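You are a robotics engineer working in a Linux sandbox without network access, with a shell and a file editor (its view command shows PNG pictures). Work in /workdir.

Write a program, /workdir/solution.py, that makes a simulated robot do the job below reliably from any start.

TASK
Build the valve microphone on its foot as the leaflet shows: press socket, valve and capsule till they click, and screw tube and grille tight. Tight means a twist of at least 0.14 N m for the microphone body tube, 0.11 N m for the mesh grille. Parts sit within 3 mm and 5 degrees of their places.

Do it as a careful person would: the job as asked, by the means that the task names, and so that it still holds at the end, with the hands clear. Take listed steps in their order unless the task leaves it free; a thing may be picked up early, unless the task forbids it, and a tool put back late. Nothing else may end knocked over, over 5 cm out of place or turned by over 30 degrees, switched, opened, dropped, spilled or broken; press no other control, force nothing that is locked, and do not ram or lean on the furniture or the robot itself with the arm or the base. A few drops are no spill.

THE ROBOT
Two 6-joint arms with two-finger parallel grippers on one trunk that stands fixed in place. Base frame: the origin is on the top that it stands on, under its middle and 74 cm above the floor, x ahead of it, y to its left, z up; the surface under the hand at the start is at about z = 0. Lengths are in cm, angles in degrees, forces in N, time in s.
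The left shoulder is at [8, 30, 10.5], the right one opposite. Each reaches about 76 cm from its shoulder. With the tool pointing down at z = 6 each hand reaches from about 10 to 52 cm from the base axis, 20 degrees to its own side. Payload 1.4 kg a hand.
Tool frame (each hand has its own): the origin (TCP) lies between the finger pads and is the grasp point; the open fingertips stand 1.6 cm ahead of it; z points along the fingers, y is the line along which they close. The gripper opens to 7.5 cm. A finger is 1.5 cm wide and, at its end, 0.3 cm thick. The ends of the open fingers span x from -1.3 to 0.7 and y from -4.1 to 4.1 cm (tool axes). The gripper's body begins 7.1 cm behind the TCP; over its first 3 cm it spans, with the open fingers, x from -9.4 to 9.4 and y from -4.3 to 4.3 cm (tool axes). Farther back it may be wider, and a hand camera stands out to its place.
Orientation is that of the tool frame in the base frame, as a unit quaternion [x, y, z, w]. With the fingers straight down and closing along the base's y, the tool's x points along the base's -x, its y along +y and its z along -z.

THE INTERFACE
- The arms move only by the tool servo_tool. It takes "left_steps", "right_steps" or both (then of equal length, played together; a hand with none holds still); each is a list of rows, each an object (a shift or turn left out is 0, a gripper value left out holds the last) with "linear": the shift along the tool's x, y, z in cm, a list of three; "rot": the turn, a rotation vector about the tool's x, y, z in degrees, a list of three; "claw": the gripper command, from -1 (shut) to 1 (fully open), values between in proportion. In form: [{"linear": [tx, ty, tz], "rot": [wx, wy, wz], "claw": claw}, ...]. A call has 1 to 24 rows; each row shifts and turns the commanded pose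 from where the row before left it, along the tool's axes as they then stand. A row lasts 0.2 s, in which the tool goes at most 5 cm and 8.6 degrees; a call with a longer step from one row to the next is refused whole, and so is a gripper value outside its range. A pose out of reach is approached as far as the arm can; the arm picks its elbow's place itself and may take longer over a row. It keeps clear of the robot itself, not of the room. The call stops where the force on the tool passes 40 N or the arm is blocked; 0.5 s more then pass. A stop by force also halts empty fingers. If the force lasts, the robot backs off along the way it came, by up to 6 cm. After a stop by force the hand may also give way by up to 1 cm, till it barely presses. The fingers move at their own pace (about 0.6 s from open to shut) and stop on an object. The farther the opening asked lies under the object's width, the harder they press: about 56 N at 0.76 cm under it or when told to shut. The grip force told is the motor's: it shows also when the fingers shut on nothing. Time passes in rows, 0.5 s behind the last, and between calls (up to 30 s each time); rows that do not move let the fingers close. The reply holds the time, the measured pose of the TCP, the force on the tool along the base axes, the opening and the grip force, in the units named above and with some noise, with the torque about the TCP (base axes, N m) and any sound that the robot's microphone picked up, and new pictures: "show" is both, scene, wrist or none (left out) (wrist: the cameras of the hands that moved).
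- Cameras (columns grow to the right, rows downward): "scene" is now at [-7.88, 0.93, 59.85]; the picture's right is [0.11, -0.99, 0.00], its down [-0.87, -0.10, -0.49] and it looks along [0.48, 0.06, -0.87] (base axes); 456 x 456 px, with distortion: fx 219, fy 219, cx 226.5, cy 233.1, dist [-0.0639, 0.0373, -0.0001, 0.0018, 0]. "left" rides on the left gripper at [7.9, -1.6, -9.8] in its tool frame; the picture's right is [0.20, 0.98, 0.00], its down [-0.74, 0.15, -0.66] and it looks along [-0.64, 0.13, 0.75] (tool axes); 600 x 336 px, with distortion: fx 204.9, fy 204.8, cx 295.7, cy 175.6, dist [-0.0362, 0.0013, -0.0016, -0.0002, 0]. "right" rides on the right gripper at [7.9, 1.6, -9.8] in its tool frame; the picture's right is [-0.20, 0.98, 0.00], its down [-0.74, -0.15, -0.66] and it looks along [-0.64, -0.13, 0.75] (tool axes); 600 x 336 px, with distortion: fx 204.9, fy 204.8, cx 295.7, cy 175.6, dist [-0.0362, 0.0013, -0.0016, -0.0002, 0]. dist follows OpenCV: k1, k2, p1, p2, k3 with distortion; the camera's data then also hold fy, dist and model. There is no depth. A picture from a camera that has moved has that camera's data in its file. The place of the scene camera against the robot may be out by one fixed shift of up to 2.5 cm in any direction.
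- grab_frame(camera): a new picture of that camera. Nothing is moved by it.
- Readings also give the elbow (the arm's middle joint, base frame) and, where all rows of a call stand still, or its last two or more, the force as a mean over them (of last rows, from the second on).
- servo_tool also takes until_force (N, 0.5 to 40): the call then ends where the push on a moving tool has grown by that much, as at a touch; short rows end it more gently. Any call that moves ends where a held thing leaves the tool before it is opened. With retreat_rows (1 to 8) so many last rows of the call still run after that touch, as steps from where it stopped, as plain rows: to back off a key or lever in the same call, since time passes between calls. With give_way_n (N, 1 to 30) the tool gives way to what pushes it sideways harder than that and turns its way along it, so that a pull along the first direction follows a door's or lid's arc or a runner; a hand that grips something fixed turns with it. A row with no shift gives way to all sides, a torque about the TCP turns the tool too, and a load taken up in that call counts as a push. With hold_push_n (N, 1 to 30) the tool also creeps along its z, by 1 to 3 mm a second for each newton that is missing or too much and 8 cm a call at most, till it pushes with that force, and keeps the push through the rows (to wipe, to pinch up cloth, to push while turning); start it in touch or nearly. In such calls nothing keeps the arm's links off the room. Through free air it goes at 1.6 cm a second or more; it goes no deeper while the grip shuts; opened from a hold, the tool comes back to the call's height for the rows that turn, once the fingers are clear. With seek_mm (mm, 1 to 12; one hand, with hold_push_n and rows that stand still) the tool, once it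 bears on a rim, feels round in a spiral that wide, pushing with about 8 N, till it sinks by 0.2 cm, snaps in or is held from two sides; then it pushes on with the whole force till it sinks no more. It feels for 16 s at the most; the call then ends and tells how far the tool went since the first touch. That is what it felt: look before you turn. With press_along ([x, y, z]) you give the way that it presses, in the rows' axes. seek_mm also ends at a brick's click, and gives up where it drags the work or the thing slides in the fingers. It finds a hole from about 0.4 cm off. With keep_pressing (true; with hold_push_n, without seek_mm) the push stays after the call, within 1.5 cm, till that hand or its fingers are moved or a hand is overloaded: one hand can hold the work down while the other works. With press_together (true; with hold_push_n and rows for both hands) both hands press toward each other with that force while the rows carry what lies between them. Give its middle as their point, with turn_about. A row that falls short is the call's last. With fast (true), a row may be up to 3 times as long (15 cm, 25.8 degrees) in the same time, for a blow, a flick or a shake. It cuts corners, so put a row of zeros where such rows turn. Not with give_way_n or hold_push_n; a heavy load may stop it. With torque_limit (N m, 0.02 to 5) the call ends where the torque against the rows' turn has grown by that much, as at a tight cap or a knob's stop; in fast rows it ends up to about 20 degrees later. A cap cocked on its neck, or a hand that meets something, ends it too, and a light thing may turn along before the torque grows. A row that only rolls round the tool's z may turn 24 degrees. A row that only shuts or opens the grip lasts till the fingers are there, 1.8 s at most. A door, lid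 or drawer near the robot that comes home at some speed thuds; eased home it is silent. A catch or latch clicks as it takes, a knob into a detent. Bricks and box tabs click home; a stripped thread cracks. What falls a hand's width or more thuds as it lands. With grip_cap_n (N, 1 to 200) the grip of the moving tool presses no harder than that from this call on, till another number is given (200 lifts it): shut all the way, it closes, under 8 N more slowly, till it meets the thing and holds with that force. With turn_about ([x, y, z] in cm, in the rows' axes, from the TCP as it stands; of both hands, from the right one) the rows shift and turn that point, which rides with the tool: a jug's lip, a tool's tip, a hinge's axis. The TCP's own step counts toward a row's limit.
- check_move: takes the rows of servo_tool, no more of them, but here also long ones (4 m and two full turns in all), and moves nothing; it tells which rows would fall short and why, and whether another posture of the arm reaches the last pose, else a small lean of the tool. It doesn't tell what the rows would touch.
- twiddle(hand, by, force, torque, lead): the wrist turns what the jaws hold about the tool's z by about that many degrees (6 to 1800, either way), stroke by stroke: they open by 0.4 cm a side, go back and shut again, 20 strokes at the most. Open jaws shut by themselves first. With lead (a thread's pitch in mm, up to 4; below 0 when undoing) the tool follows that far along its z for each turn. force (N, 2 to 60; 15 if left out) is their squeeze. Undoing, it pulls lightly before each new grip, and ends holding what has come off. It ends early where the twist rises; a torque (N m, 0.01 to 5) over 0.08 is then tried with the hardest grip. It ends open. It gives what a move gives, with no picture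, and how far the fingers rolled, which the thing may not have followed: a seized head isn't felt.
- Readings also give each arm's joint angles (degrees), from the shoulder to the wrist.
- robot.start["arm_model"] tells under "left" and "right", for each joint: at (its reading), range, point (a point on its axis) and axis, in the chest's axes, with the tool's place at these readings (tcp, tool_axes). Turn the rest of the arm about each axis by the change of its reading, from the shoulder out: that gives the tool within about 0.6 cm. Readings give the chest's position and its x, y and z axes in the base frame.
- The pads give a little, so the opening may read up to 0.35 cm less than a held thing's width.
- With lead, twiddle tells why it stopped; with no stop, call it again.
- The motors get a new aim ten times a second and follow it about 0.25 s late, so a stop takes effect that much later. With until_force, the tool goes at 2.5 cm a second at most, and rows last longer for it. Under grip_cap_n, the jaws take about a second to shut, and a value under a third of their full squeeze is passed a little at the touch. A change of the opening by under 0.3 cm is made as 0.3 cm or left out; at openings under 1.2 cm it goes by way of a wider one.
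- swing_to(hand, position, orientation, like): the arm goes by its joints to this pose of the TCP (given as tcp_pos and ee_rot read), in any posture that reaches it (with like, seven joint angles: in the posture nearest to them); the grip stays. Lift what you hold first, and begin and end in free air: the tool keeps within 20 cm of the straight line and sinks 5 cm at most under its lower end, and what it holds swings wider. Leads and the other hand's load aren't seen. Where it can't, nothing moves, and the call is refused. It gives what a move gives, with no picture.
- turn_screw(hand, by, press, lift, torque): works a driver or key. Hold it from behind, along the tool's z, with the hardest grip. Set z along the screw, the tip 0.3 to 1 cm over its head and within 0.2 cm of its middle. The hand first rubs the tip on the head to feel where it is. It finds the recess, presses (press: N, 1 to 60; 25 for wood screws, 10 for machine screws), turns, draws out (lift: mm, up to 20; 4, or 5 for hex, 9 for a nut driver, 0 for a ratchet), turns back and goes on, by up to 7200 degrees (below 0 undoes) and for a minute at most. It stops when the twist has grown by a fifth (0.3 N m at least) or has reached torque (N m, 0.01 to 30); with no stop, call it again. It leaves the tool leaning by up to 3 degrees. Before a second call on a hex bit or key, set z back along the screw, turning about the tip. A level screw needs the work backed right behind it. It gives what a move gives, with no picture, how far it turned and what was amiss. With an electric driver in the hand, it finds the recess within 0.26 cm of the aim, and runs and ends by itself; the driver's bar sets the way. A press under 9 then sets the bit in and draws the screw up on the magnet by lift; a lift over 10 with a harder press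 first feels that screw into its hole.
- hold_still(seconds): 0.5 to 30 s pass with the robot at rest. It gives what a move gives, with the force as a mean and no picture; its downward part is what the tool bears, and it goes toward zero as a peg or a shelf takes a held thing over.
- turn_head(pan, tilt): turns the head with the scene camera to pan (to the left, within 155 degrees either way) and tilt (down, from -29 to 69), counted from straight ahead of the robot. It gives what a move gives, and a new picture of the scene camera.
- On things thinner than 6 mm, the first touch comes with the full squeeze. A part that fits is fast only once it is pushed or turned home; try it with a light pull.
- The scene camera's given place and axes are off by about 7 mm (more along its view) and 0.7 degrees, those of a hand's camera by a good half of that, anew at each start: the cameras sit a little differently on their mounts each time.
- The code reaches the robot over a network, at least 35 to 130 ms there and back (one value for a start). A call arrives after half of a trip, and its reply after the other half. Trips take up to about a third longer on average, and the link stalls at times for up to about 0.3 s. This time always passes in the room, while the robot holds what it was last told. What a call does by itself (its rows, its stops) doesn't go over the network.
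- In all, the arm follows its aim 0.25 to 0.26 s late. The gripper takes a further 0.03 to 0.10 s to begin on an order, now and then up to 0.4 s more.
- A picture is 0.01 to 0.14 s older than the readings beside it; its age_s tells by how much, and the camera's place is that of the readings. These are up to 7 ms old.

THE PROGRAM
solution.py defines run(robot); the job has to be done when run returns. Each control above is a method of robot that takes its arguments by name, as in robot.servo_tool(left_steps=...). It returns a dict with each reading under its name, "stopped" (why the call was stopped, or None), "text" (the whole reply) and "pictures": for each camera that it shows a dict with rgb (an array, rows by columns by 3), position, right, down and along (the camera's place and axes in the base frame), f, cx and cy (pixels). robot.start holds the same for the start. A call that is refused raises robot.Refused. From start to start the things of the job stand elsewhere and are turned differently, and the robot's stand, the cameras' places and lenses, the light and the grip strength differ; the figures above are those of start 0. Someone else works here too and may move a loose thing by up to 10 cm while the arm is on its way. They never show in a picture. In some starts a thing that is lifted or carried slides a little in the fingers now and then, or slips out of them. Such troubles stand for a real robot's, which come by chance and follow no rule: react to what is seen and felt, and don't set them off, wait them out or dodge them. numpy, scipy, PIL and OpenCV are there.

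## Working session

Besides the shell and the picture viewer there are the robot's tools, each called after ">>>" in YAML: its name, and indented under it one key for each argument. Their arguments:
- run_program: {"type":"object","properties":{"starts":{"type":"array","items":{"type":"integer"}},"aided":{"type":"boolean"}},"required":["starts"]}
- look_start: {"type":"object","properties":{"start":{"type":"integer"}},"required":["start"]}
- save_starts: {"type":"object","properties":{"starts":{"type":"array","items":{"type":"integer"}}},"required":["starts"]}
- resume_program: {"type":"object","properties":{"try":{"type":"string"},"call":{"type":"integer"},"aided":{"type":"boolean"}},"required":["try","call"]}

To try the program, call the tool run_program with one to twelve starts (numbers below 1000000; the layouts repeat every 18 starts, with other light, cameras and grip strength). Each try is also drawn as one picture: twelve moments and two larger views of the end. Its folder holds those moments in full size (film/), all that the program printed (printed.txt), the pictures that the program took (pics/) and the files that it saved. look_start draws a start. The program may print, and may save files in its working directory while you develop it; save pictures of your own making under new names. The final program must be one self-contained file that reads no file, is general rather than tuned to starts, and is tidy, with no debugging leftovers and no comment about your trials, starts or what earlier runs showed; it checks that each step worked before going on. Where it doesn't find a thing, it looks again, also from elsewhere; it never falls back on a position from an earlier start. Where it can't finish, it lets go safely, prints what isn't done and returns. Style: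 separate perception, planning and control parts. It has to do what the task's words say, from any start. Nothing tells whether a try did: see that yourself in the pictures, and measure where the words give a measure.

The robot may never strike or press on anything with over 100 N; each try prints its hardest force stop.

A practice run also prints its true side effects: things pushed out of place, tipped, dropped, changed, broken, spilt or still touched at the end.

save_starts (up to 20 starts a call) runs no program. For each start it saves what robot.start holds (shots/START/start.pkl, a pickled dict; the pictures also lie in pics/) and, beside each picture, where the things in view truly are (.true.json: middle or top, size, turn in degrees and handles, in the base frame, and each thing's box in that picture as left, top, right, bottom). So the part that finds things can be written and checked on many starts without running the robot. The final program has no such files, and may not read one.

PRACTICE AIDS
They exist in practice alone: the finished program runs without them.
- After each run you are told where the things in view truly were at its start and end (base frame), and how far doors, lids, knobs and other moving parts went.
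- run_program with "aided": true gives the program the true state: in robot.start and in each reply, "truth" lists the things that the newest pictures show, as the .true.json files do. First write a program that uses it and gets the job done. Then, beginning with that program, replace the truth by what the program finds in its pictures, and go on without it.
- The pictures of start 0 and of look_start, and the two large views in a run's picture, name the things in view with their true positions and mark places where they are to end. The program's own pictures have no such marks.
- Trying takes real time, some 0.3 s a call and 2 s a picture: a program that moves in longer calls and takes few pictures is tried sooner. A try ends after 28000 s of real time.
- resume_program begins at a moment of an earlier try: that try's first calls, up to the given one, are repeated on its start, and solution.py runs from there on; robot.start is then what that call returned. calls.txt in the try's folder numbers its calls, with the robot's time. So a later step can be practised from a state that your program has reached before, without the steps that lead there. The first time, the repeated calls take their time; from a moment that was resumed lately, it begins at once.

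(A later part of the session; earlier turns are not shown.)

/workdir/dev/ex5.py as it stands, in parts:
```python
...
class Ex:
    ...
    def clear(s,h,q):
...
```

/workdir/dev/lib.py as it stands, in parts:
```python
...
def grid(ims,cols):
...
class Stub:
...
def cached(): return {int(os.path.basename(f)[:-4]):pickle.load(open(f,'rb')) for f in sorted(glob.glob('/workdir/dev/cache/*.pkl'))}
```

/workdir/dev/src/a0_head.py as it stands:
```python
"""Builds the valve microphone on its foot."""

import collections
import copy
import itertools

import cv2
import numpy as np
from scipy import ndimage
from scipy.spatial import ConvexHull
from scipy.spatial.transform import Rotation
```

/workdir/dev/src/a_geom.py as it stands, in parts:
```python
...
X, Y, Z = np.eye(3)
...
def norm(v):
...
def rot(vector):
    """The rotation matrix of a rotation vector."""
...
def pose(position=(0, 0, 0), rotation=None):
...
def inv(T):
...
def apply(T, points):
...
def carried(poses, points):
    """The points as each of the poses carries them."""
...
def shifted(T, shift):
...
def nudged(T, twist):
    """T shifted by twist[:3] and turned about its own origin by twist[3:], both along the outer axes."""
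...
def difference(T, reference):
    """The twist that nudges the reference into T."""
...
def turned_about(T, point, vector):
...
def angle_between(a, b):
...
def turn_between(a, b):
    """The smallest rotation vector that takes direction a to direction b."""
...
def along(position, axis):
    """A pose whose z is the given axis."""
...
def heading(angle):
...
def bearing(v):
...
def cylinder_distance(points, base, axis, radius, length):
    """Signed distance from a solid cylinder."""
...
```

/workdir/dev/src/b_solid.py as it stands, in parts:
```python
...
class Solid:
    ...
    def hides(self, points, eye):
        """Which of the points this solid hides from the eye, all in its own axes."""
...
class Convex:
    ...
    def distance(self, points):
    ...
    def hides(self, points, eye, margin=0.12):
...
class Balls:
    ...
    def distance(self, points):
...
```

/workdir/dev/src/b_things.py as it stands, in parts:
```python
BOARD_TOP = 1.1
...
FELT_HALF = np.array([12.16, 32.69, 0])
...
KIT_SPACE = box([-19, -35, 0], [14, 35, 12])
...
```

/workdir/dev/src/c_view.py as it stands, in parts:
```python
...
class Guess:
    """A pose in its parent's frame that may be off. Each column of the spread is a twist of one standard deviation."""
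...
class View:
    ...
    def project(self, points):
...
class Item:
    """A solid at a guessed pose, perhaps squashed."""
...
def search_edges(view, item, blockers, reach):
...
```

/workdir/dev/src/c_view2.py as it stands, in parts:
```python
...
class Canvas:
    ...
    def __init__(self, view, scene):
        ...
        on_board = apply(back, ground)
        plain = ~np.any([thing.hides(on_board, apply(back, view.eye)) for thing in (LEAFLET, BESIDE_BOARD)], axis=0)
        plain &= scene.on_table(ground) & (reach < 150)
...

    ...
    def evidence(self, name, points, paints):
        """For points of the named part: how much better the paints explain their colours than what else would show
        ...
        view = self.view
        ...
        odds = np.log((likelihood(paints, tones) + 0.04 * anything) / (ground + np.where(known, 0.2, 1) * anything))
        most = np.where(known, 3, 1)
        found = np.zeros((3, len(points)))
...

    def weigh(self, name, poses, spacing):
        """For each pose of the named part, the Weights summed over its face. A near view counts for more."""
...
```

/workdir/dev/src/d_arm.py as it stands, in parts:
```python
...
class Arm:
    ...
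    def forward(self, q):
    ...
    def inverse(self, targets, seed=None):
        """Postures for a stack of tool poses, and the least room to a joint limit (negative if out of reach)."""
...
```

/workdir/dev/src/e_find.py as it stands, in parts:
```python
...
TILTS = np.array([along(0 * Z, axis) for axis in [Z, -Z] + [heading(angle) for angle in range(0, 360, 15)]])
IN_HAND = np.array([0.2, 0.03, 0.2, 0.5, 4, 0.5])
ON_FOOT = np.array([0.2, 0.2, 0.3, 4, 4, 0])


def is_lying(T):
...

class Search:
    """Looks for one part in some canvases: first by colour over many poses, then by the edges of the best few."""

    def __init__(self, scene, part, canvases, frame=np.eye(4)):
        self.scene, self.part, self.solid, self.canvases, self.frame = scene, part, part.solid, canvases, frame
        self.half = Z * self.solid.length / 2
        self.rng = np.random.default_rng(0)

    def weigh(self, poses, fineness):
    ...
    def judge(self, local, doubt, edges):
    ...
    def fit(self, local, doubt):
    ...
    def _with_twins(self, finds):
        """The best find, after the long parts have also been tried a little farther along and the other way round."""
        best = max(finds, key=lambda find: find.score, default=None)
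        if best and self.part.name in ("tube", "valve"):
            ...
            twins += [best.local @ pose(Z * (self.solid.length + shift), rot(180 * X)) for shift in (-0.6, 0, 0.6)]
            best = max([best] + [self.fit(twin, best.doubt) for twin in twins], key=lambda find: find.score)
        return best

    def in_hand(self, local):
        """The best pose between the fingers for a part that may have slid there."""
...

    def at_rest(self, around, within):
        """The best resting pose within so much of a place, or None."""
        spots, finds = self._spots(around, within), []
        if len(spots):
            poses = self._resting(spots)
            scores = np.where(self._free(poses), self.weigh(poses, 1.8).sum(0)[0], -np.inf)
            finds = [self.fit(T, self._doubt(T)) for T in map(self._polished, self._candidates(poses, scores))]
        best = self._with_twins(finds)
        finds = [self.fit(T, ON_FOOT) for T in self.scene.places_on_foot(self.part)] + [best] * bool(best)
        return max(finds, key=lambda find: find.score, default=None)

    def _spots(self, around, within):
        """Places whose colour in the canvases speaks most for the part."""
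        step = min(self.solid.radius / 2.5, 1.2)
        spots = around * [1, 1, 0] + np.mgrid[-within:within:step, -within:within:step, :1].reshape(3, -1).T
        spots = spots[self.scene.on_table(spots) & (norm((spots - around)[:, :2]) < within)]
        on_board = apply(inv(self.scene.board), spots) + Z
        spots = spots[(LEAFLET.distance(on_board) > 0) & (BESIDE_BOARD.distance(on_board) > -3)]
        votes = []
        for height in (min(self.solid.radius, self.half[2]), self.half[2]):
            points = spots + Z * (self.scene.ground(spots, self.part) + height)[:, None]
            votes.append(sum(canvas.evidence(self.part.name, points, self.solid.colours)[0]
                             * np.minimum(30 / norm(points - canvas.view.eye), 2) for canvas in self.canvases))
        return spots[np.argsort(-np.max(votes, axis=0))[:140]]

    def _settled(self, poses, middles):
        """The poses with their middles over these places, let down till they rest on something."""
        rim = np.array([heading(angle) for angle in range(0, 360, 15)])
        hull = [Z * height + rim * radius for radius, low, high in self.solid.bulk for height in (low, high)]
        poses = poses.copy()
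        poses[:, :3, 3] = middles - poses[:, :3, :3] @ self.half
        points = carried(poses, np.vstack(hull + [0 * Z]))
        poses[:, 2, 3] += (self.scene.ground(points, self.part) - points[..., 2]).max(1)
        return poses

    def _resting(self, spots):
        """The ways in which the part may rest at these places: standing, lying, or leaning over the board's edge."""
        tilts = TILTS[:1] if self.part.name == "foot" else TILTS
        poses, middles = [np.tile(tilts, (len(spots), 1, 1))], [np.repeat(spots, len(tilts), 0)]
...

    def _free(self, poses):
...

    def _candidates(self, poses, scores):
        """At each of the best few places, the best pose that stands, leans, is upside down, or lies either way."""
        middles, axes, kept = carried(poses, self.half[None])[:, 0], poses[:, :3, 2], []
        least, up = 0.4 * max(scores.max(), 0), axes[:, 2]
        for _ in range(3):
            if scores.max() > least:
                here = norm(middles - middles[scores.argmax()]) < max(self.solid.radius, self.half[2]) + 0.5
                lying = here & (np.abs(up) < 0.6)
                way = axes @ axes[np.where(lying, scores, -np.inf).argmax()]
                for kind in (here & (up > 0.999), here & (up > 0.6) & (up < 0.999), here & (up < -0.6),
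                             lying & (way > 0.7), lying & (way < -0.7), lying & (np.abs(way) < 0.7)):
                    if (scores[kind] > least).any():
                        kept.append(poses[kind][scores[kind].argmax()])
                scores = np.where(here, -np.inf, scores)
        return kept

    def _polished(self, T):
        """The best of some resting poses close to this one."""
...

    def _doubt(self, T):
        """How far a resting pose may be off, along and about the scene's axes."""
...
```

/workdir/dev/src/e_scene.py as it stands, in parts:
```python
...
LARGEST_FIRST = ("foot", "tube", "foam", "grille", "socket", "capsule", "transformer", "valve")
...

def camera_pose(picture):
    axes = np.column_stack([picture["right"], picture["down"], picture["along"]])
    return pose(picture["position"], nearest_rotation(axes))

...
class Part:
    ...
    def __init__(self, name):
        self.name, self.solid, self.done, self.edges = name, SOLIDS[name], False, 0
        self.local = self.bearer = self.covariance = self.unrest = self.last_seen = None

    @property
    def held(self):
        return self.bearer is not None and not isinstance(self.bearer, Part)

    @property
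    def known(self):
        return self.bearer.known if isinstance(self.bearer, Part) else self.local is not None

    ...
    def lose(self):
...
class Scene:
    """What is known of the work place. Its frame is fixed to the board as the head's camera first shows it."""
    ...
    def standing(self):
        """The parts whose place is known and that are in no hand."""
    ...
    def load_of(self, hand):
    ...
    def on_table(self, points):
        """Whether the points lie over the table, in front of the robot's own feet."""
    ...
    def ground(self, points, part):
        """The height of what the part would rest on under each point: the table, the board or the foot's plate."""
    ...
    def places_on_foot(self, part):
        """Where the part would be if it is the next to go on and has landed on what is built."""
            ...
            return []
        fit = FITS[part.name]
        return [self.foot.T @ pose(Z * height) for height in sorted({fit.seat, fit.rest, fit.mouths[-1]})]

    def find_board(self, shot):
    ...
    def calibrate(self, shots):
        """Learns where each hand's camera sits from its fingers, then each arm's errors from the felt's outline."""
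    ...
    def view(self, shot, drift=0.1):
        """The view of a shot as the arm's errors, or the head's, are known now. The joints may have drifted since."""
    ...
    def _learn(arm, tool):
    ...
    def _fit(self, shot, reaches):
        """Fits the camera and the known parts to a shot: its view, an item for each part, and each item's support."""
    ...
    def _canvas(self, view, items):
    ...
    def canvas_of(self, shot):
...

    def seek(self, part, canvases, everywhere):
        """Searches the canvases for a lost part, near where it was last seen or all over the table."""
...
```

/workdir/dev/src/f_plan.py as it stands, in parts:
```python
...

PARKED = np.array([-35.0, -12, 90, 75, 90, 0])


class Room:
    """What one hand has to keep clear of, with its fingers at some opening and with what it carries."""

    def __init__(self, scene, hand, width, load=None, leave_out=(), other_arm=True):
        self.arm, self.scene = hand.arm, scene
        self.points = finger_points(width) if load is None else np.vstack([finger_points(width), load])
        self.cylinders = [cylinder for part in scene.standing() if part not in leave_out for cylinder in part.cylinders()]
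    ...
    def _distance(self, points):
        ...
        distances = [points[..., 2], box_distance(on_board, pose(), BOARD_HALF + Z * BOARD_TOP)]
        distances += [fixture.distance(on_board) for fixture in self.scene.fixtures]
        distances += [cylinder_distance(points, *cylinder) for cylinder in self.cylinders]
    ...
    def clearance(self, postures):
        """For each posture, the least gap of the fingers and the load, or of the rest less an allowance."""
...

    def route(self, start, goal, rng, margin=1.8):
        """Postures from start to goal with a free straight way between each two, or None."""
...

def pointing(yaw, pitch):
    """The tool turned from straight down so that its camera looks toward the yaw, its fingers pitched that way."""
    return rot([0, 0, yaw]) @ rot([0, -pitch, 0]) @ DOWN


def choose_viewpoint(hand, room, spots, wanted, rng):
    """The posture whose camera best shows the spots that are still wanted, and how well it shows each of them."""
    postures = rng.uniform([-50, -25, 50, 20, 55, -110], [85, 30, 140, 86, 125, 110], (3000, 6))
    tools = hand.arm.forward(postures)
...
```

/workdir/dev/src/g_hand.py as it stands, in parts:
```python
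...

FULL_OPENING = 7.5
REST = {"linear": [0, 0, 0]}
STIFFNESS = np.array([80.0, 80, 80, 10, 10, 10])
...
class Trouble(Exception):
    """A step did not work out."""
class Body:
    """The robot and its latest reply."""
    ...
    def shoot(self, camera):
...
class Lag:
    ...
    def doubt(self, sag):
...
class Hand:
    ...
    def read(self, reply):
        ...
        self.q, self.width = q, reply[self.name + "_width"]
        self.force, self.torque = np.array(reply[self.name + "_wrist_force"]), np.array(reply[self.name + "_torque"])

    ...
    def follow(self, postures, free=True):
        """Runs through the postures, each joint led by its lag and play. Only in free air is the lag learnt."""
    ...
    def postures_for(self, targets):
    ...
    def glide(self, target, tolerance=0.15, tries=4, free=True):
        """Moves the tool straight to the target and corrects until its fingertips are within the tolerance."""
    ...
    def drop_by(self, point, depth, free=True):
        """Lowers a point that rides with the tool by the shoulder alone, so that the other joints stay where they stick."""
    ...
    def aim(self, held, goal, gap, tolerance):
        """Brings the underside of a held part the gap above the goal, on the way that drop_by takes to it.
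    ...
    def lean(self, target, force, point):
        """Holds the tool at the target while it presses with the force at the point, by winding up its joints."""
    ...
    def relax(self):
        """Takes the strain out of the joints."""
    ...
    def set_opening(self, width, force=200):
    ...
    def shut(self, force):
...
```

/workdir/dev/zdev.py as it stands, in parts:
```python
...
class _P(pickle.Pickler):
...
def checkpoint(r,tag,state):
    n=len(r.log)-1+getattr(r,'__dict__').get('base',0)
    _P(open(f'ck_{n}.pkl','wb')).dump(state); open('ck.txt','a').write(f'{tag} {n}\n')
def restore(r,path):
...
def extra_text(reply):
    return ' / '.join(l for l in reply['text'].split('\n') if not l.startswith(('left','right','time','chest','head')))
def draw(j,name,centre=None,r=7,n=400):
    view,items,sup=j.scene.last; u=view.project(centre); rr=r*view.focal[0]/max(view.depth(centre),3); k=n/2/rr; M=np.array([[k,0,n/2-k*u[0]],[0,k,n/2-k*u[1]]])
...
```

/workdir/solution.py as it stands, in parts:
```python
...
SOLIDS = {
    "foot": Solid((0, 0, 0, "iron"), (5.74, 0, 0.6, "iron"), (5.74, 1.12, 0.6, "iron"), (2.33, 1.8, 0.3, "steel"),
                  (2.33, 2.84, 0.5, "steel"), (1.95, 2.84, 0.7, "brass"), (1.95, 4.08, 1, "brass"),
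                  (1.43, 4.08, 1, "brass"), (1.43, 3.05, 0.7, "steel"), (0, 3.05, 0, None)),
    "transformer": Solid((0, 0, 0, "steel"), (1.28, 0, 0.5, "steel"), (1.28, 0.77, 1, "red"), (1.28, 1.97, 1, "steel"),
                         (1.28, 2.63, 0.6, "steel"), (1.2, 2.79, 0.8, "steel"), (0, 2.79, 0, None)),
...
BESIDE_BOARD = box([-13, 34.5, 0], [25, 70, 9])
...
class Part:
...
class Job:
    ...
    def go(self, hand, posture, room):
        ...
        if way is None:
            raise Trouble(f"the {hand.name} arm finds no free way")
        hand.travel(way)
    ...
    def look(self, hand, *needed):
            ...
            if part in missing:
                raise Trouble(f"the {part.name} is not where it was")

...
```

```bash
cd /workdir/dev; export OMP_NUM_THREADS=1; python - <<'P'
f='src/e_find.py'; s=open(f).read()
a=s.index('    def at_rest('); b=s.index('    def _settled(')
s=s[:a]+'''    def at_rest(self, around, within):
        """The best resting pose within so much of a place, or None."""
        spots, finds = self._spots(around, within), []
        if len(spots):
            poses = self._resting(spots)
            scores = np.where(self._free(poses), self.weigh(poses, 1.8).sum(0)[0], -np.inf)
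            for share, candidates in self._candidates(poses, scores):
                if share < 0.6 and any(find.sure for find in finds):
                    break
                finds += [self.fit(T, self._doubt(T)) for T in map(self._polished, candidates)]
        best = self._with_twins(finds)
        return best_of([self.fit(T, ON_FOOT) for T in self.scene.places_on_foot(self.part)] + [best] * bool(best))

    def _spots(self, around, within):
        """The few patches of places whose colour in the canvases speaks most for the part."""
        step = min(self.solid.radius / 2.5, 1.2)
        spots = around * [1, 1, 0] + np.mgrid[-within:within:step, -within:within:step, :1].reshape(3, -1).T
        spots = spots[self.scene.on_table(spots) & (norm((spots - around)[:, :2]) < within)]
        on_board = apply(inv(self.scene.board), spots) + Z
        spots = spots[(LEAFLET.distance(on_board) > 0) & (BESIDE_BOARD.distance(on_board) > -3)]
        votes = []
        for height in (min(self.solid.radius, self.half[2]), self.half[2]):
            points = spots + Z * (self.scene.ground(spots, self.part) + height)[:, None]
            votes.append(sum(canvas.evidence(self.part.name, points, self.solid.colours)[0]
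                             * np.minimum(30 / norm(points - canvas.view.eye), 2) for canvas in self.canvases))
        votes, patches = np.max(votes, axis=0), []
        spots = spots[np.argsort(-votes)[:(votes > 0).sum()]]
        while len(spots) and len(patches) < PLACES_TRIED:
            near = norm(spots - spots[0]) < self.extent
            patches.append(spots[near][:45])
            spots = spots[~near]
        return np.concatenate(patches or [spots])

'''+s[b:]
a=s.index('    def _candidates('); b=s.index('    def _polished(')
s=s[:a]+'''    def _candidates(self, poses, scores):
        """Place by place: its score as a share of the best, and its best poses that stand, lean or lie either way."""
        middles, axes = carried(poses, self.half[None])[:, 0], poses[:, :3, 2]
        best, up = max(scores.max(), 0), axes[:, 2]
        for _ in range(PLACES_TRIED):
            if scores.max() <= 0.15 * best:
                return
            here = norm(middles - middles[scores.argmax()]) < self.extent
            lying, good = here & (np.abs(up) < 0.6), scores > 0.4 * scores.max()
            way = axes @ axes[np.where(lying, scores, -np.inf).argmax()]
            kinds = (here & (up > 0.999), here & (up > 0.6) & (up < 0.999), here & (up < -0.6),
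                     lying & (way > 0.7), lying & (way < -0.7), lying & (np.abs(way) < 0.7))
            yield scores.max() / best, [poses[kind][scores[kind].argmax()] for kind in kinds if (kind & good).any()]
            scores = np.where(here, -np.inf, scores)

'''+s[b:]
s=s.replace('''        self.half = Z * self.solid.length / 2
''','''        self.half = Z * self.solid.length / 2
        self.extent = max(self.solid.radius, self.half[2]) + 0.5
''')
s=s.replace('''ON_FOOT = np.array([0.2, 0.2, 0.3, 4, 4, 0])
''','''ON_FOOT = np.array([0.2, 0.2, 0.3, 4, 4, 0])
PLACES_TRIED = 6
''')
s=s.replace('''class Search:
''','''def best_of(finds):
    return max(finds, key=lambda find: (find.sure, find.score), default=None)


class Search:
''')
s=s.replace("best = max(finds, key=lambda find: find.score, default=None)","best = best_of(finds)")
s=s.replace("best = max([best] + [self.fit(twin, best.doubt) for twin in twins], key=lambda find: find.score)","best = best_of([best] + [self.fit(twin, best.doubt) for twin in twins])")
s=s.replace('''tilts = TILTS[:1] if self.part.name == "foot" else TILTS''','''tilts = {"foot": TILTS[:1], "transformer": np.delete(TILTS, 1, 0)}.get(self.part.name, TILTS)''')
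open(f,'w').write(s)
f='src/c_view2.py'; s=open(f).read()
s=s.replace("most = np.where(known, 3, 1)","most = np.where(known, 3, 0.6)")
open(f,'w').write(s)
P
(python c4.py 0 > /tmp/c0.txt &  python c4.py 1 > /tmp/c1.txt; wait); cat /tmp/c0.txt /tmp/c1.txt
```

```text
0 9s fo .77 .56|tu .90 .53|fo .88 .65|gr .65 .48|so .98 .55|ca .68 .47|tr .80 .53|va .93 .40
3 12s fo .77 .56|tu .86 .62|fo .87 .79|gr .69 .57|so !!26.3,174 .65 .28|ca .86 .69|tr .76 .55|va !!.1,178 .77 .38
5 9s fo .85 .59|tu .85 .52|fo .92 .73|gr .76 .43|so .98 .57|ca .83 .55|tr .89 .53|va .84 .44
11 10s fo .78 .61|tu .89 .60|fo .94 .72|gr .64 .53|so .98 .57|ca .62 .55|tr .86 .52|va .79 .44
20 9s fo .85 .58|tu .94 .51|fo .96 .73|gr .71 .51|so .93 .54|ca .93 .63|tr .87 .51|va .79 .40
25 11s fo .86 .58|tu .90 .55|fo .96 .67|gr .60 .46|so .94 .56|ca .93 .51|tr .88 .51|va .90 .41
28 8s fo .79 .56|tu .72 .48|fo .87 .74|gr .73 .45|so .96 .49|ca .91 .57|tr .73 .50|va .87 .38
31 9s fo .79 .58|tu .91 .55|fo .91 .75|gr .69 .47|so .98 .56|ca .91 .57|tr .83 .52|va .89 .43
33 9s fo .80 .58|tu .87 .50|fo .90 .74|gr .83 .47|so .98 .55|ca .84 .51|tr .85 .49|va .96 .36
1 10s fo .75 .56|tu .88 .50|fo .86 .79|gr .64 .49|so .98 .57|ca .84 .55|tr .82 .53|va .76 .38
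4 8s fo .77 .55|tu .91 .50|fo .93 .71|gr .72 .48|so .99 .52|ca .93 .50|tr .87 .51|va .92 .45
9 13s fo .76 .60|tu .87 .53|fo .96 .69|gr .62 .48|so .93 .47|ca .88 .60|transformer NONE -1.9 c-.70 e.35|valve NONE 2.8 c.37 e.30
17 8s fo .80 .57|tu .91 .55|fo .89 .74|gr .72 .41|so 1.00 .58|ca .91 .57|tr .89 .46|va .80 .36
24 9s fo .76 .59|tu .95 .54|fo .94 .68|gr .66 .42|so .99 .56|ca .89 .61|tr .83 .46|va .75 .33
26 9s fo .79 .62|tu .92 .56|fo .85 .73|gr .71 .51|so .89 .59|ca .89 .64|tr .82 .52|va .85 .45
30 9s fo .73 .67|tu .87 .57|fo .84 .81|grille NONE 4.2 c.14 e.41|so .96 .62|ca .88 .61|tr .81 .58|va .84 .42
32 9s fo .88 .54|tu .87 .50|fo .94 .69|gr .60 .45|so .99 .51|ca .85 .53|tr .88 .45|va !!.1,179 .87 .34
34 8s fo .76 .57|tu .94 .54|fo .87 .73|gr .61 .46|so .99 .52|ca .83 .53|tr .80 .51|va .80 .31
```

```bash
cd /workdir/dev; export OMP_NUM_THREADS=1; python c5.py 3:socket 9:transformer 9:valve
```

```text
3:socket [28.12 32.17  2.  ] [0. 0. 1.] spot 19.852082756186054
   11.7 c0.95 e0.59 [ 0.  0. -0.] [-0. -0.  1.]
   5.8 c0.79 e0.23 [ 19.08 -18.51  -0.02] [ 1.   -0.03 -0.05]
   5.6 c0.83 e0.23 [ 19.17 -20.47  -0.29] [ 0.99  0.09 -0.06]
   4.9 c0.65 e0.28 [ 18.73 -18.48  -0.26] [-0.05  0.08 -1.  ]
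   4.9 c0.72 e0.26 [ 18.47 -20.13  -0.03] [ 0.11  0.11 -0.99]
9:transformer [28.02 27.21  2.5 ] [0. 0. 1.] spot 24.602685215643024
   7.4 c0.80 e0.54 [0. 0. 0.] [-0. -0.  1.]
   -1.5 c-0.69 e0.37 [  0.38 -15.45   3.04] [-0.06 -0.06  1.  ]
   -4.7 c-0.82 e0.26 [  0.69 -15.47   4.  ] [ 0.09 -0.03  1.  ]
9:valve [24.78 22.68  3.79] [0. 0. 1.] spot 15.898959939715803
   5.1 c0.65 e0.47 [ 0.   -0.01 -0.05] [-0. -0.  1.]
   2.8 c0.37 e0.30 [ 18.18 -20.36  -2.18] [ 0.07 -0.99 -0.08]
   2.8 c0.37 e0.30 [ 18.25 -21.74  -2.23] [ 0.02 -1.    0.02]
   2.6 c0.37 e0.29 [ 18.4  -20.99  -2.45] [ 0.04 -1.   -0.03]
   2.6 c0.32 e0.30 [ 18.2  -20.41  -2.21] [-0.08  0.99  0.09]
```

View /tmp/a.png

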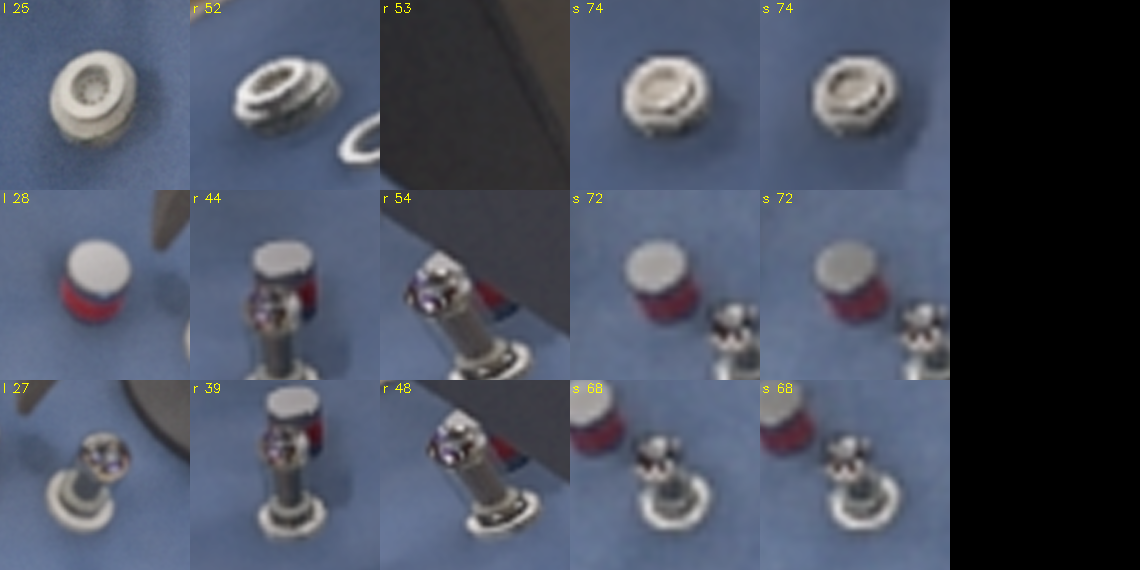

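```bash
cd /workdir/dev; export OMP_NUM_THREADS=1; cat > c6.py <<'P'
from lib import *
C=cached(); ims=[]
for arg in sys.argv[1:]:
    n,name=arg.split(':'); c=C[int(n)]; sc=Scene([]); sc.board,sc.origin=c['board'],c['origin']; cv=[sc._canvas(v,{}) for v in c['views']]
    for o in LARGEST_FIRST[:LARGEST_FIRST.index(name)]:
        sc.parts[o].put(c['poses'][o],None,np.zeros(6))
        for k in cv: k.add(o,Item(SOLIDS[o],Guess(c['poses'][o])))
    p=sc.parts[name]; S=Search(sc,p,cv); sp=S._spots(sc.board[:3,3],60); sp=sp+Z*(sc.ground(sp,p)+1.2)[:,None]
    print(apply(inv(sc.board),sp[::12]).round(0).tolist())
    ev=[k.evidence(name,sp,p.solid.colours)[0].mean() for k in cv]; print(np.array(ev))
    for i in np.argsort(ev)[::-1][:2]:
        k=cv[i]; im=k.view.rgb[...,::-1].copy(); m=cv2.resize((k.grounds['felt']|k.grounds['wood']).astype(np.uint8),im.shape[1::-1]); im[cv2.Canny(m*255,1,2)>0]=(0,255,255)
        for u in k.view.project(sp): cv2.circle(im,tuple(np.clip(u,-9,999).astype(int).tolist()),1,(0,255,0),-1)
        ims.append(im)
cv2.imwrite('/tmp/a.png',grid(ims,2))
P
python c6.py 3:socket 9:transformer
```

```text
[[11.0, -8.0, 2.0], [12.0, -10.0, 2.0], [6.0, 1.0, 2.0], [7.0, 2.0, 2.0], [14.0, 7.0, 1.0], [12.0, 8.0, 2.0], [13.0, 2.0, 1.0], [13.0, 2.0, 1.0], [13.0, -18.0, 1.0]]
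[ 2.55 -0.28 -0.26  1.6   1.5   0.44  1.47  1.15  1.52  2.45]
[[13.0, -18.0, 1.0], [13.0, -18.0, 1.0], [13.0, -3.0, 1.0], [13.0, -4.0, 1.0], [12.0, -4.0, 2.0], [12.0, -8.0, 2.0], [13.0, -15.0, 1.0], [13.0, -14.0, 1.0], [12.0, -9.0, 2.0]]
[ 2.74 -0.86 -0.37  0.77  2.46  0.42  2.07  1.68 -1.16  2.74]
```

View /tmp/a.png

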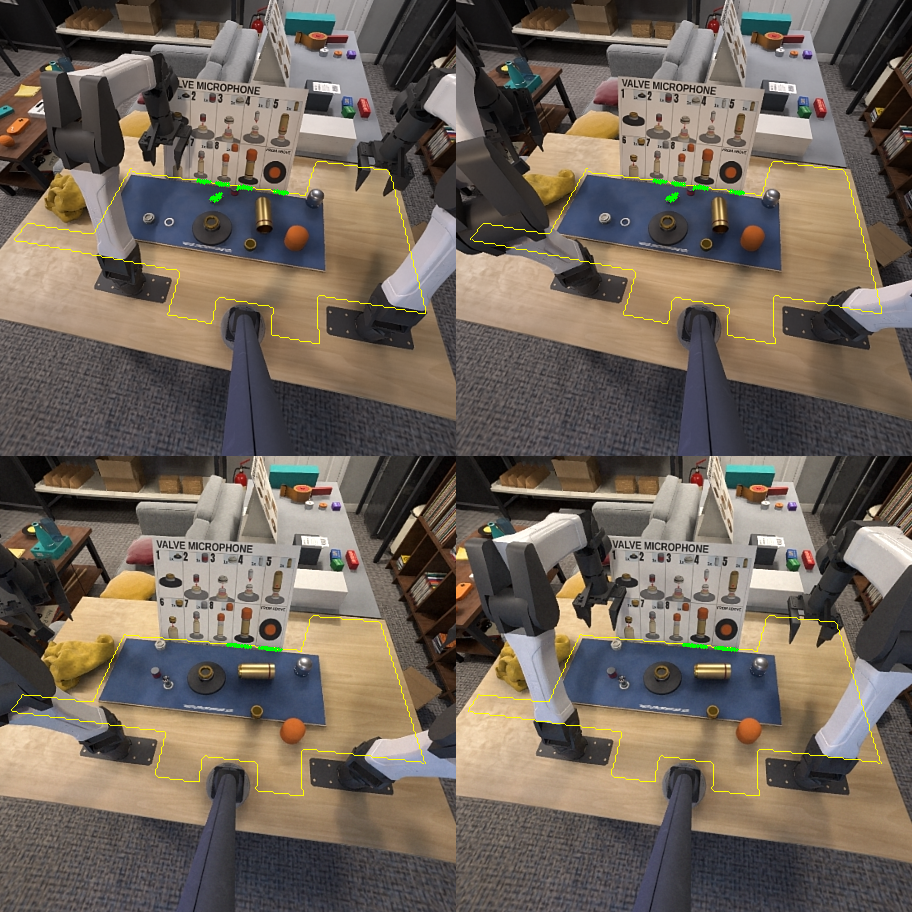

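```bash
cd /workdir/dev; export OMP_NUM_THREADS=1; python - <<'P'
f='src/c_view2.py'; s=open(f).read()
s=s.replace("plain = ~np.any([thing.hides(on_board, apply(back, view.eye)) for thing in (LEAFLET, BESIDE_BOARD)], axis=0)","plain = ~np.any([thing.hides(on_board, apply(back, view.eye), 1.3) for thing in (LEAFLET, BESIDE_BOARD)], axis=0)")
open(f,'w').write(s)
P
(python c4.py 0 > /tmp/c0.txt &  python c4.py 1 > /tmp/c1.txt; wait); cat /tmp/c0.txt /tmp/c1.txt | grep -E '!!|NONE'; cut -d' ' -f2 /tmp/c0.txt | tr '\n' ' '
```

```text
3 9s fo .77 .56|tu .87 .62|fo .87 .79|gr .68 .57|so .95 .59|ca .86 .69|tr .75 .54|va !!.1,178 .77 .38
30 9s fo .73 .67|tu .87 .57|fo .84 .81|grille NONE 4.2 c.14 e.41|so .96 .62|ca .88 .61|tr .81 .58|va .84 .42
32 8s fo .88 .54|tu .86 .49|fo .94 .69|gr .60 .45|so .99 .51|ca .85 .53|tr .88 .45|va !!.1,179 .87 .34
9s 9s 9s 8s 9s 10s 8s 9s 9s 
```

```bash
cd /workdir/dev; export OMP_NUM_THREADS=1; cp -r src old/src2; python - <<'P'
f='src/f_plan.py'; s=open(f).read()
s=s.replace('''PARKED = np.array([-35.0, -12, 90, 75, 90, 0])
''','''PARKED = np.array([-35.0, -12, 90, 75, 90, 0])
RAISED = np.array([0.0, -10, 92, 80, 90, 0])
CLEAR = 1.8
''')
s=s.replace('''    def __init__(self, scene, hand, width, load=None, leave_out=(), other_arm=True):
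        self.arm, self.scene = hand.arm, scene
''','''    def __init__(self, scene, hand, width, load=None, leave_out=(), other_arm=True, high=False):
        self.arm, self.scene = hand.arm, scene
        self.fixtures = [LEAFLET, BESIDE_BOARD] + [KIT_SPACE] * high
''')
s=s.replace("for fixture in self.scene.fixtures]","for fixture in self.fixtures]")
s=s.replace("def route(self, start, goal, rng, margin=1.8):","def route(self, start, goal, rng, margin=CLEAR):")
s=s.replace('''

def pointing(''','''
    def way_out(self, posture, height=0):
        """A straight move, as a pose in the tool's axes, into free air and above some height.

        The fingers stay in their own planes, so that they slide off whatever lies between them.
        """
        T, gap = self.arm.forward(posture), self.clearance(posture)[0]
        slants, turns = np.array(list(itertools.product(range(-75, 76, 15), (0, -2.5, 2.5)))).T
        twists = np.hstack([rot(np.outer(slants, Y)) @ -Z @ T[:3, :3].T, np.outer(turns, T[:3, 1])])
        costs, postures, found = 0.1 * np.abs(turns) + 0.002 * np.abs(slants), posture, []
        for step in range(15):
            tools = np.array([nudged(T, step * twist) for twist in twists])
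            postures, reach = self.arm.inverse(tools, postures)
            gaps = self.clearance(postures)
            if step:
                possible = (reach > min(self.arm.room(posture), 2) - 0.5) & (gaps > min(gap, 0.5) - 0.15)
                costs += np.where(possible, 0.1 / gaps.clip(0.15, CLEAR) + 0.2 / reach.clip(1), np.inf)
            lowest = carried(tools, self.points)[..., 2].min(1)
            totals = costs + 3 * (CLEAR + 0.2 - gaps).clip(0) + 0.5 * (height - lowest).clip(0)
            found.append((totals.min(), inv(T) @ tools[totals.argmin()]))
            if min(total for total, _ in found) <= costs.min():
                break
        return min(found, key=lambda entry: entry[0])[1]


def pointing(''')
s=s.replace('''def choose_viewpoint(hand, room, spots, wanted, rng):
    """The posture whose camera best shows the spots that are still wanted, and how well it shows each of them."""
''','''def choose_viewpoint(scene, hand, spots, wanted, rng):
    """The posture whose camera best shows the spots that are still wanted, and how well it shows each of them."""
    room = Room(scene, hand, hand.width, other_arm=False, high=True)
''')
open(f,'w').write(s)
P
cat > src/b_things2.py <<'P'
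# How the parts go on, in the leaflet's order. Heights are those of a part's underside over the foot's.
#   mouths: where it meets what is built, and how closely it has to be aimed there
#   rest, seat: where its own weight takes it, and where it is home
#   hold: where on its axis it is held when it stands and when it lies
#   width, grip: the fingers' opening and force on it; a part with no force is soft and is held by the opening alone
#   press: the most force that it is pressed with; crown: the height and opening at which fingertips can bear on it
#   clicks: whether it clicks home; twist: the torque at which it is tight
Fit = collections.namedtuple("Fit", "mouths rest seat hold width grip press crown clicks twist",
                             defaults=(0, None, False, 0))
FITS = {
    "transformer": Fit({4.08: 0.05}, 3.17, 3.17, (2.15, 1.9), 2.56, 30, 8, (2.79, 1.0)),
    "socket": Fit({5.97: 0.05}, 5.9, 5.24, (1.15, 0.7), 3.5, 50, 26, (1.76, 1.8), clicks=True),
    "valve": Fit({7.0: 0.05}, 6.7, 6.4, (3.2, 2.8), 2.05, 38, 28, (4.8, 0.9), clicks=True),
    "tube": Fit({11.7: 0.4, 7.0: 0.15, 4.08: 0.05}, 3.79, 3.14, (7.5, 5.8), 4.66, 45, twist=0.14),
    "capsule": Fit({13.42: 0.05}, 12.8, 12.7, (1.85, 1.5), 3.26, 200, 32, (2.22, 2.5), clicks=True),
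    "grille": Fit({14.95: 0.2, 13.45: 0.05}, 13.35, 12.73, (2.4, 2.2), 4.66, 40, twist=0.11),
    "foam": Fit({17.45: 0.1}, 13.8, 13.8, (3.5, 3.0), 5.76, 0, 8, (5.5, 1.0)),
}
P
cat > src/f_plan2.py <<'P'
# ======================================================================================================
# Planning: holds and transfers
# ======================================================================================================

FULL_OPENING = 7.5
LIFT = 2.5
ARRIVAL = 1.5
SPINS = np.array([pose(rotation=rot([0, 0, angle])) for angle in range(0, 360, 10)])

# A hold's grasp is the part's pose in the tool. A transfer with no goal ends on the foot.
Hold = collections.namedtuple("Hold", "score part hand grasp opening posture")
Transfer = collections.namedtuple("Transfer", "score hold goal")


def best_plan(plans):
    return max((plan for plan in plans if plan and plan.score > -np.inf), key=lambda plan: plan.score, default=None)


def opening_for(part, slack=2.0):
    return min(part.fit.width + slack, FULL_OPENING)


def grasp_of(part, pitch, lying):
    """The part's pose in the tool, with the fingers pitched so much from its axis."""
    depth = max(1.6 - part.fit.width / 4, 0.4) if lying else 0.9
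    R = pointing(0, pitch).T
    return pose(Z * depth - R[:, 2] * part.fit.hold[lying], R)


def load_points(part):
    """Points round the bulk of a held part, in the tool's axes."""
    ring = np.array([heading(angle) for angle in range(0, 360, 45)])
    return apply(part.local, np.vstack([ring * radius + Z * height for radius, low, high in part.solid.bulk
                                        for height in np.linspace(low, high, int((high - low) / 2.5) + 2)]))


def aligned(tool, held, position, axis):
    """The tool's pose, turned as little as may be, that puts the held part at the position and along the axis."""
    T = tool @ held
    return pose(position, rot(turn_between(T[:3, 2], axis)) @ T[:3, :3]) @ inv(held)


def rated(room, tools, lift):
    """Rates tool poses by reach and clearance, as they are and lifted. Also gives the postures for both."""
    good = np.flatnonzero(tools[:, 2, 2] < -0.15)
    postures, reach, gaps = np.zeros((2, len(tools), 6)), np.full(len(tools), 20.0), np.ones(len(tools))
    for raised in (0, 1):
        if len(good):
            seeds = postures[0, good] if raised else None
            postures[raised, good], spare = room.arm.inverse(pose(Z * lift * raised) @ tools[good], seeds)
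            reach[good] = np.minimum(reach[good], spare)
            good = good[spare > 2]
        if len(good):
            gaps[good] = np.minimum(gaps[good], room.clearance(postures[raised, good]))
            good = good[gaps[good] > 0.12]
    scores = np.full(len(tools), -np.inf)
    scores[good] = -4 / reach[good] - 0.15 / gaps[good] - 0.3 * (postures[0, good, 5] / 110) ** 2
    return scores, postures[0], postures[1]


def level_hold(tools, lying):
    """Whether each tool comes from above, its fingers side by side if the part lies."""
    return (tools[:, 2, 2] < -0.5) & (np.abs(tools[:, 2, 1]) < (0.18 if lying else 1))


class Planner:
    """Chooses holds and places. Chance blurs the scores a little, so that a plan that failed is not simply repeated."""

    def __init__(self, scene, rng):
        self.scene, self.rng, self.chance = scene, rng, 0.0

    def _rated(self, hand, opening, leave_out, tools, lift):
        scores, *postures = rated(Room(self.scene, hand, opening, leave_out=leave_out, other_arm=False), tools, lift)
        return (scores + self.chance * self.rng.normal(size=len(scores)), *postures)

    def takes(self, part, without=None):
        """The best hold on the part for each hand, pitch and opening, the best first."""
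        if part.held:
            return [Hold(0, part, part.bearer, part.local, None, None)]
        holds, lying = [], is_lying(part.T)
        for hand, pitch in itertools.product(self.scene.hands, range(-144, 145, 8)):
            grasps = grasp_of(part, pitch, lying) @ SPINS
            grasps = grasps[level_hold(part.T @ np.linalg.inv(grasps), lying)]
            for slack, cost in ((2.0, 0), (1.1, 0.5)) if len(grasps) else ():
                opening = opening_for(part, slack)
                scores, postures, _ = self._rated(hand, opening, [part, without], part.T @ np.linalg.inv(grasps), LIFT)
                best = scores.argmax()
                holds.append(Hold(scores[best] - cost, part, hand, grasps[best], opening, postures[best]))
                if scores[best] > -1:
                    break
        return sorted((hold for hold in holds if hold.score > -np.inf), key=lambda hold: -hold.score)

    def arrival(self, part, hand, grasp, goal):
        """How well a part so held can be put at the goal, or else on the foot, and the posture just above it."""
        onto_foot, lift = goal is None, LIFT
        if onto_foot:
            goal, lift = self.scene.foot.T @ pose(Z * part.fit.seat), max(part.fit.mouths) + ARRIVAL - part.fit.seat
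        tools = goal @ SPINS @ inv(grasp)
        tools = tools[level_hold(tools, True)] if is_lying(goal) else tools
        if not len(tools):
            return -np.inf, None
        scores, _, arrivals = self._rated(hand, opening_for(part, 1.0), [part], tools, lift)
        pitch = np.degrees(np.arctan2(-grasp[0, 2], -grasp[2, 2]))
        awkward = ((pitch - 12) / 70) ** 2 + (pitch < -10) if onto_foot else 0
        return scores.max() - awkward, arrivals[scores.argmax()]

    def _transfer(self, holds, goal):
        best = None
        for hold in holds:
            if best is None or hold.score - 0.35 > best.score:
                score = hold.score + self.arrival(hold.part, hold.hand, hold.grasp, goal)[0]
                best = best_plan([best, Transfer(score, hold, goal)])
        return best

    def _resting_places(self, part, lying):
        """Poses for the part on the board, well clear of the other things, with a score for how clear they are."""
        board, radius, length = self.scene.board, part.solid.radius, part.solid.length
        spots = apply(board, [(x, y, BOARD_TOP) for x in range(-8, 9, 2) for y in range(-28, 29, 2)])
        if lying:
            places = np.array([along(spot + Z * radius - heading(yaw) * length / 2, heading(yaw))
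                               for spot in spots for yaw in range(0, 360, 20)])
        else:
            places = np.array([pose(spot) for spot in spots])
        core = carried(places, np.linspace(0 * Z, length * Z, 5))
        cylinders = Room(self.scene, self.scene.hands[0], 0, leave_out=[part]).cylinders
        gaps = np.min([cylinder_distance(core, *cylinder).min(1) for cylinder in cylinders], axis=0) - radius
        gaps = np.minimum(gaps, (FELT_HALF[:2] - np.abs(apply(inv(board), core)[..., :2])).min((1, 2)) - 0.5)
        places, gaps = places[gaps > 1.5], gaps[gaps > 1.5]
        return places, -2 / gaps.clip(0, 5) - 0.01 * norm(places[:, :3, 3] - part.T[:3, 3])

    def _to_one_of(self, holds, places, merits):
        """A transfer to the best of the places that the holds can serve, and that place's index."""
        tried, found = [], []
        for index in np.argsort(-merits)[:(merits > -np.inf).sum()]:
            if all(norm(difference(places[index], other) / [5, 5, 5, 30, 30, 30]) > 1 for other in tried):
                tried.append(places[index])
                plan = self._transfer(holds, places[index])
                found += [(plan.score + merits[index], plan, index)] if plan else []
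                if len(tried) >= (8 if found else 40):
                    break
        return max(found, key=lambda entry: entry[0])[1:] if found else (None, None)

    def _relay(self, part, holds):
        """A transfer that lays the part down where it can be taken well for the foot, scored as that second take."""
        plans = []
        for lying in (True, False) if part.name != "valve" else (True,):
            places, merits = self._resting_places(part, lying)
            seconds = np.full(len(places), -np.inf)
            for hand, pitch in itertools.product(self.scene.hands, (48, 56, 64) if lying else (16, 32)):
                grasp = grasp_of(part, pitch, lying)
                score = self.arrival(part, hand, grasp, None)[0]
                if score > -np.inf and len(places):
                    turns = [bearing(-T[2] if lying else T[:3, 3] - hand.arm.base) for T in places]
                    tools = places @ np.array([pose(rotation=rot(turn * Z)) for turn in turns]) @ inv(grasp)
                    seconds = np.maximum(seconds, score + self._rated(hand, opening_for(part), [part], tools, LIFT)[0])
            plan, index = self._to_one_of(holds, places, seconds + merits)
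            plans.append(plan and plan._replace(score=seconds[index] + min(plan.score + 2.5, 0)))
        return best_plan(plans)

    def stow(self, part, away_from=None):
        """A transfer of the part to any free place."""
        holds, plans = self.takes(part), []
        for lying in (True, False) if part.name != "valve" else (True,):
            places, merits = self._resting_places(part, lying)
            if away_from and away_from.known:
                merits = np.where(norm(carried(places, Z[None] * part.solid.length / 2)[:, 0] - away_from.middle) > 13, merits, -np.inf)
            plan = self._to_one_of(holds, places, merits)[0]
            plans.append(plan and plan._replace(score=plan.score - lying))
        return best_plan(plans)

    def fetch(self, part):
        """The next transfer toward getting the part onto the foot: straight there, by a stop, or of a part in its way."""
        holds = self.takes(part)
        direct = self._transfer(holds, None)
        if direct and direct.score > -2.5 - 3 * self.chance:
            return direct
        relay = self._relay(part, holds) if holds else None
        best = best_plan([direct, relay and relay._replace(score=relay.score - 0.7)])
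        if part.held or (best and best.score > -3.5):
            return best
        loose = [other for other in self.scene.standing() if other.fit and not other.done and other is not part]
        for other in sorted(loose, key=lambda other: norm(other.middle - part.middle))[:3]:
            freed = self.takes(part, other)
            if freed and (not holds or freed[0].score > holds[0].score + 0.5):
                return self.stow(other, part) or best
        return best

    def stroke(self, part):
        """The best hold from above for turning a part on the foot clockwise, and how far one stroke can go."""
        found = []
        for hand, pitch in itertools.product(self.scene.hands, range(0, 41, 8)):
            grasps, opening = grasp_of(part, pitch, False) @ SPINS, opening_for(part)
            scores, postures, _ = self._rated(hand, opening, [part], part.T @ np.linalg.inv(grasps), 0.5)
            joined = np.abs(np.roll(postures, -1, 0) - postures).max(1) < 25
            for first, count in itertools.product(range(len(grasps)), (4, 6, 9, 12)):
                span = (first + np.arange(count + 1)) % len(grasps)
                if joined[span[:-1]].all() and scores[span].min() > -np.inf:
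                    score = scores[span].min() + count / 8 - pitch / 25
                    found.append((Hold(score, part, hand, grasps[first], opening, postures[first]), 10 * count))
        return max(found, key=lambda entry: entry[0].score, default=(None, 0))

    def push(self, part):
        """The best way to set the fingertips a little over the crown of a part, to press it home."""
        holds, (crown, opening) = [], part.fit.crown
        for hand, pitch in itertools.product(self.scene.hands, range(0, 49, 8)):
            R = pointing(0, pitch).T
            grasps = pose([-0.45 * (pitch > 0), 0, 1.6] - R[:, 2] * (crown + 0.6), R) @ SPINS
            scores, postures, _ = self._rated(hand, opening, [part], part.T @ np.linalg.inv(grasps), 0.5)
            best = scores.argmax()
            holds.append(Hold(scores[best] - pitch / 25, part, hand, grasps[best], opening, postures[best]))
        return best_plan(holds)
P
python - <<'P'
f='/workdir/dev/src/g_hand.py'; s=open(f).read()
s=s.replace("FULL_OPENING = 7.5\n","")
s=s.replace('''        self.force, self.torque = np.array(reply[self.name + "_wrist_force"]), np.array(reply[self.name + "_torque"])''','''        self.squeeze, self.torque = reply[self.name + "_finger_force"], np.array(reply[self.name + "_torque"])''')
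open(f,'w').write(s)
f='/workdir/dev/src/e_scene.py'; s=open(f).read()
s=s.replace('''        self.name, self.solid, self.done, self.edges = name, SOLIDS[name], False, 0
''','''        self.name, self.solid, self.fit, self.done, self.edges = name, SOLIDS[name], FITS.get(name), False, 0
''')
s=s.replace('''        fit = FITS[part.name]
        return [self.foot.T @ pose(Z * height) for height in sorted({fit.seat, fit.rest, fit.mouths[-1]})]
''','''        return [self.foot.T @ pose(Z * height) for height in sorted({part.fit.seat, part.fit.rest, min(part.fit.mouths)})]

    def on_foot(self, part):
        """How the part stands to the foot: how far beside its axis, how high and how tilted."""
        T = inv(self.foot.T) @ part.T
        return Standing(norm(T[:2, 3]), T[2, 3], angle_between(T[:3, 2], Z))
''')
s=s.replace('''

def camera_pose(''','''
Standing = collections.namedtuple("Standing", "offset height tilt")


def camera_pose(''',1)
a=s.index('    def seek('); 
s=s[:a]+'''    def seek(self, canvases):
        """Searches the canvases for the lost parts. A doubtful find is kept as the place to look at more closely."""
        for part in self.lost():
            find = Search(self, part, canvases).at_rest(self.board[:3, 3], 60)
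            if find and find.sure:
                part.put(find.local, None, find.doubt)
                for canvas in canvases:
                    canvas.add(part.name, Item(part.solid, Guess(part.T)))
            elif part.last_seen is None:
                part.last_seen = (find.local if find else self.board)[:3, 3]

    def _check(self, part, item, edges, closely):
        """Checks that a part is where it was fitted, and searches for it if in doubt. Tells whether it has changed."""
        search = Search(self, part, [self.canvas], item.guess.parent.T if part.held else pose())
        here = search.judge(item.guess.local if part.held else item.guess.T, None, edges)
        steady = here.likely and not (part.held and edges < 0.8 * part.edges)
        if here.share < 0.3 or (steady and not closely):
            return False
        find = search.in_hand(part.local) if part.held else search.at_rest(item.middle, 3 if here.likely else 13)
        if find and (find.sure or (part.held and not find.refuted)) and find.score > 1.05 * here.score + 0.6:
            part.put(find.local, part.bearer if part.held else None, find.doubt)
            return True
        if here.refuted and not (part.held and part.fit.grip):
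            part.lose()
            return True
        return False

    def look(self, shot, closely=None):
        """Corrects the arm's errors and the parts' poses by one picture. Returns the parts that have changed place."""
        view, items, support = self._fit(shot, (8, 4, 2, 2))
        self.canvas, changed = self._canvas(view, items), []
        for part in (self.parts[name] for name in LARGEST_FIRST):
            if not part.known or part.done or (part.held and part.bearer is not shot.hand):
                continue
            large = part.solid.radius * view.focal[0] > 6.5 * norm(part.middle - view.eye)
            if large and self._check(part, items[part], support[part], part is closely):
                changed.append(part)
                view, items, support = self._fit(shot, (8, 4, 2, 2))
                self.canvas = self._canvas(view, items)
        if shot.hand:
            self._learn(shot.hand.arm, view.guess.parent)
            for part, item in items.items():
                part.local, part.covariance, part.edges = item.guess.local, item.guess.covariance, support[part]
        return changed
'''
open(f,'w').write(s)
f='/workdir/dev/src/e_find.py'; s=open(f).read()
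s=s.replace('''    @property
    def refuted(self):
        return self.share > 0.3 and (self.colour < 0.1 or self.edges < 0.16)''','''    @property
    def likely(self):
        return self.sure or (self.colour > 0.1 and self.edges > 0.35)

    @property
    def refuted(self):
        return self.share > 0.3 and (self.colour < -0.05 or self.edges < 0.14)''')
open(f,'w').write(s)
P
cat > src/h_job.py <<'P'
# ======================================================================================================
# Control: moving about and looking
# ======================================================================================================


class Mover:
    """Moves the hands through the scene, and keeps the scene up to date by looking."""

    def __init__(self, robot):
        self.body = Body(robot)
        self.hands = self.body.hands
        self.scene = Scene(self.hands)
        self.rng = np.random.default_rng(0)

    def room(self, hand, **options):
        load = self.scene.load_of(hand)
        return Room(self.scene, hand, hand.width, load and load_points(load), **options)

    def over_foot(self, part):
        """Whether the part is in line with the foot, and no higher than where it arrives."""
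        if not self.scene.foot.known:
            return False
        offset, height, tilt = self.scene.on_foot(part)
        return offset < 1.0 and tilt < 12 and height < max(part.fit.mouths) + ARRIVAL + 1

    def withdraw(self, hand, height=0):
        """Takes the hand, with what it holds, into free air."""
        load = self.scene.load_of(hand)
        if load and self.over_foot(load):
            self.hover(load, self.scene.foot.T, max(load.fit.mouths) + ARRIVAL, 0.5)
        hand.glide(hand.T @ self.room(hand).way_out(hand.posture, height), 0.5, tries=1)

    def go(self, hand, posture, high=False):
        """Takes a free way to the posture; if high, one that passes over the parts wherever they may be."""
        self.withdraw(hand, KIT_HEIGHT * high)
        way = self.room(hand, high=high).route(hand.posture, posture, self.rng)
        if way is None:
            raise Trouble(f"the {hand.name} arm finds no free way")
        hand.travel(way)

    def park(self, hand):
        if np.abs(hand.posture - PARKED).max() > 3:
            self.go(hand, PARKED, high=True)

    def hover(self, part, place, height, tolerance):
        """Brings a held part in line with the place, so high above it."""
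        hand = part.bearer
        hand.glide(aligned(hand.T, part.local, place[:3, 3] + Z * height, place[:3, 2]), tolerance)

    def check_hold(self, hand):
        load = self.scene.load_of(hand)
        if load and hand.width < load.fit.width - 0.9:
            load.lose()
            raise Trouble(f"the {load.name} has slipped out of the fingers")

    def look(self, hand, closely=None):
        """Looks with the hand's camera. A change that bears on what the hand is doing ends that step."""
        shot = self.body.shoot(hand.name)
        self.check_hold(hand)
        for part in self.scene.look(shot, closely):
            place = part.middle if part.known else part.last_seen
            if not part.held and (part in (closely, self.scene.foot) or norm(place - hand.T[:3, 3]) < 20):
                raise Trouble(f"the {part.name} is not where it was")

    def view_spots(self, hands, spots, wanted):
        """Takes the picture that shows most of the wanted spots, and marks these as less wanted."""
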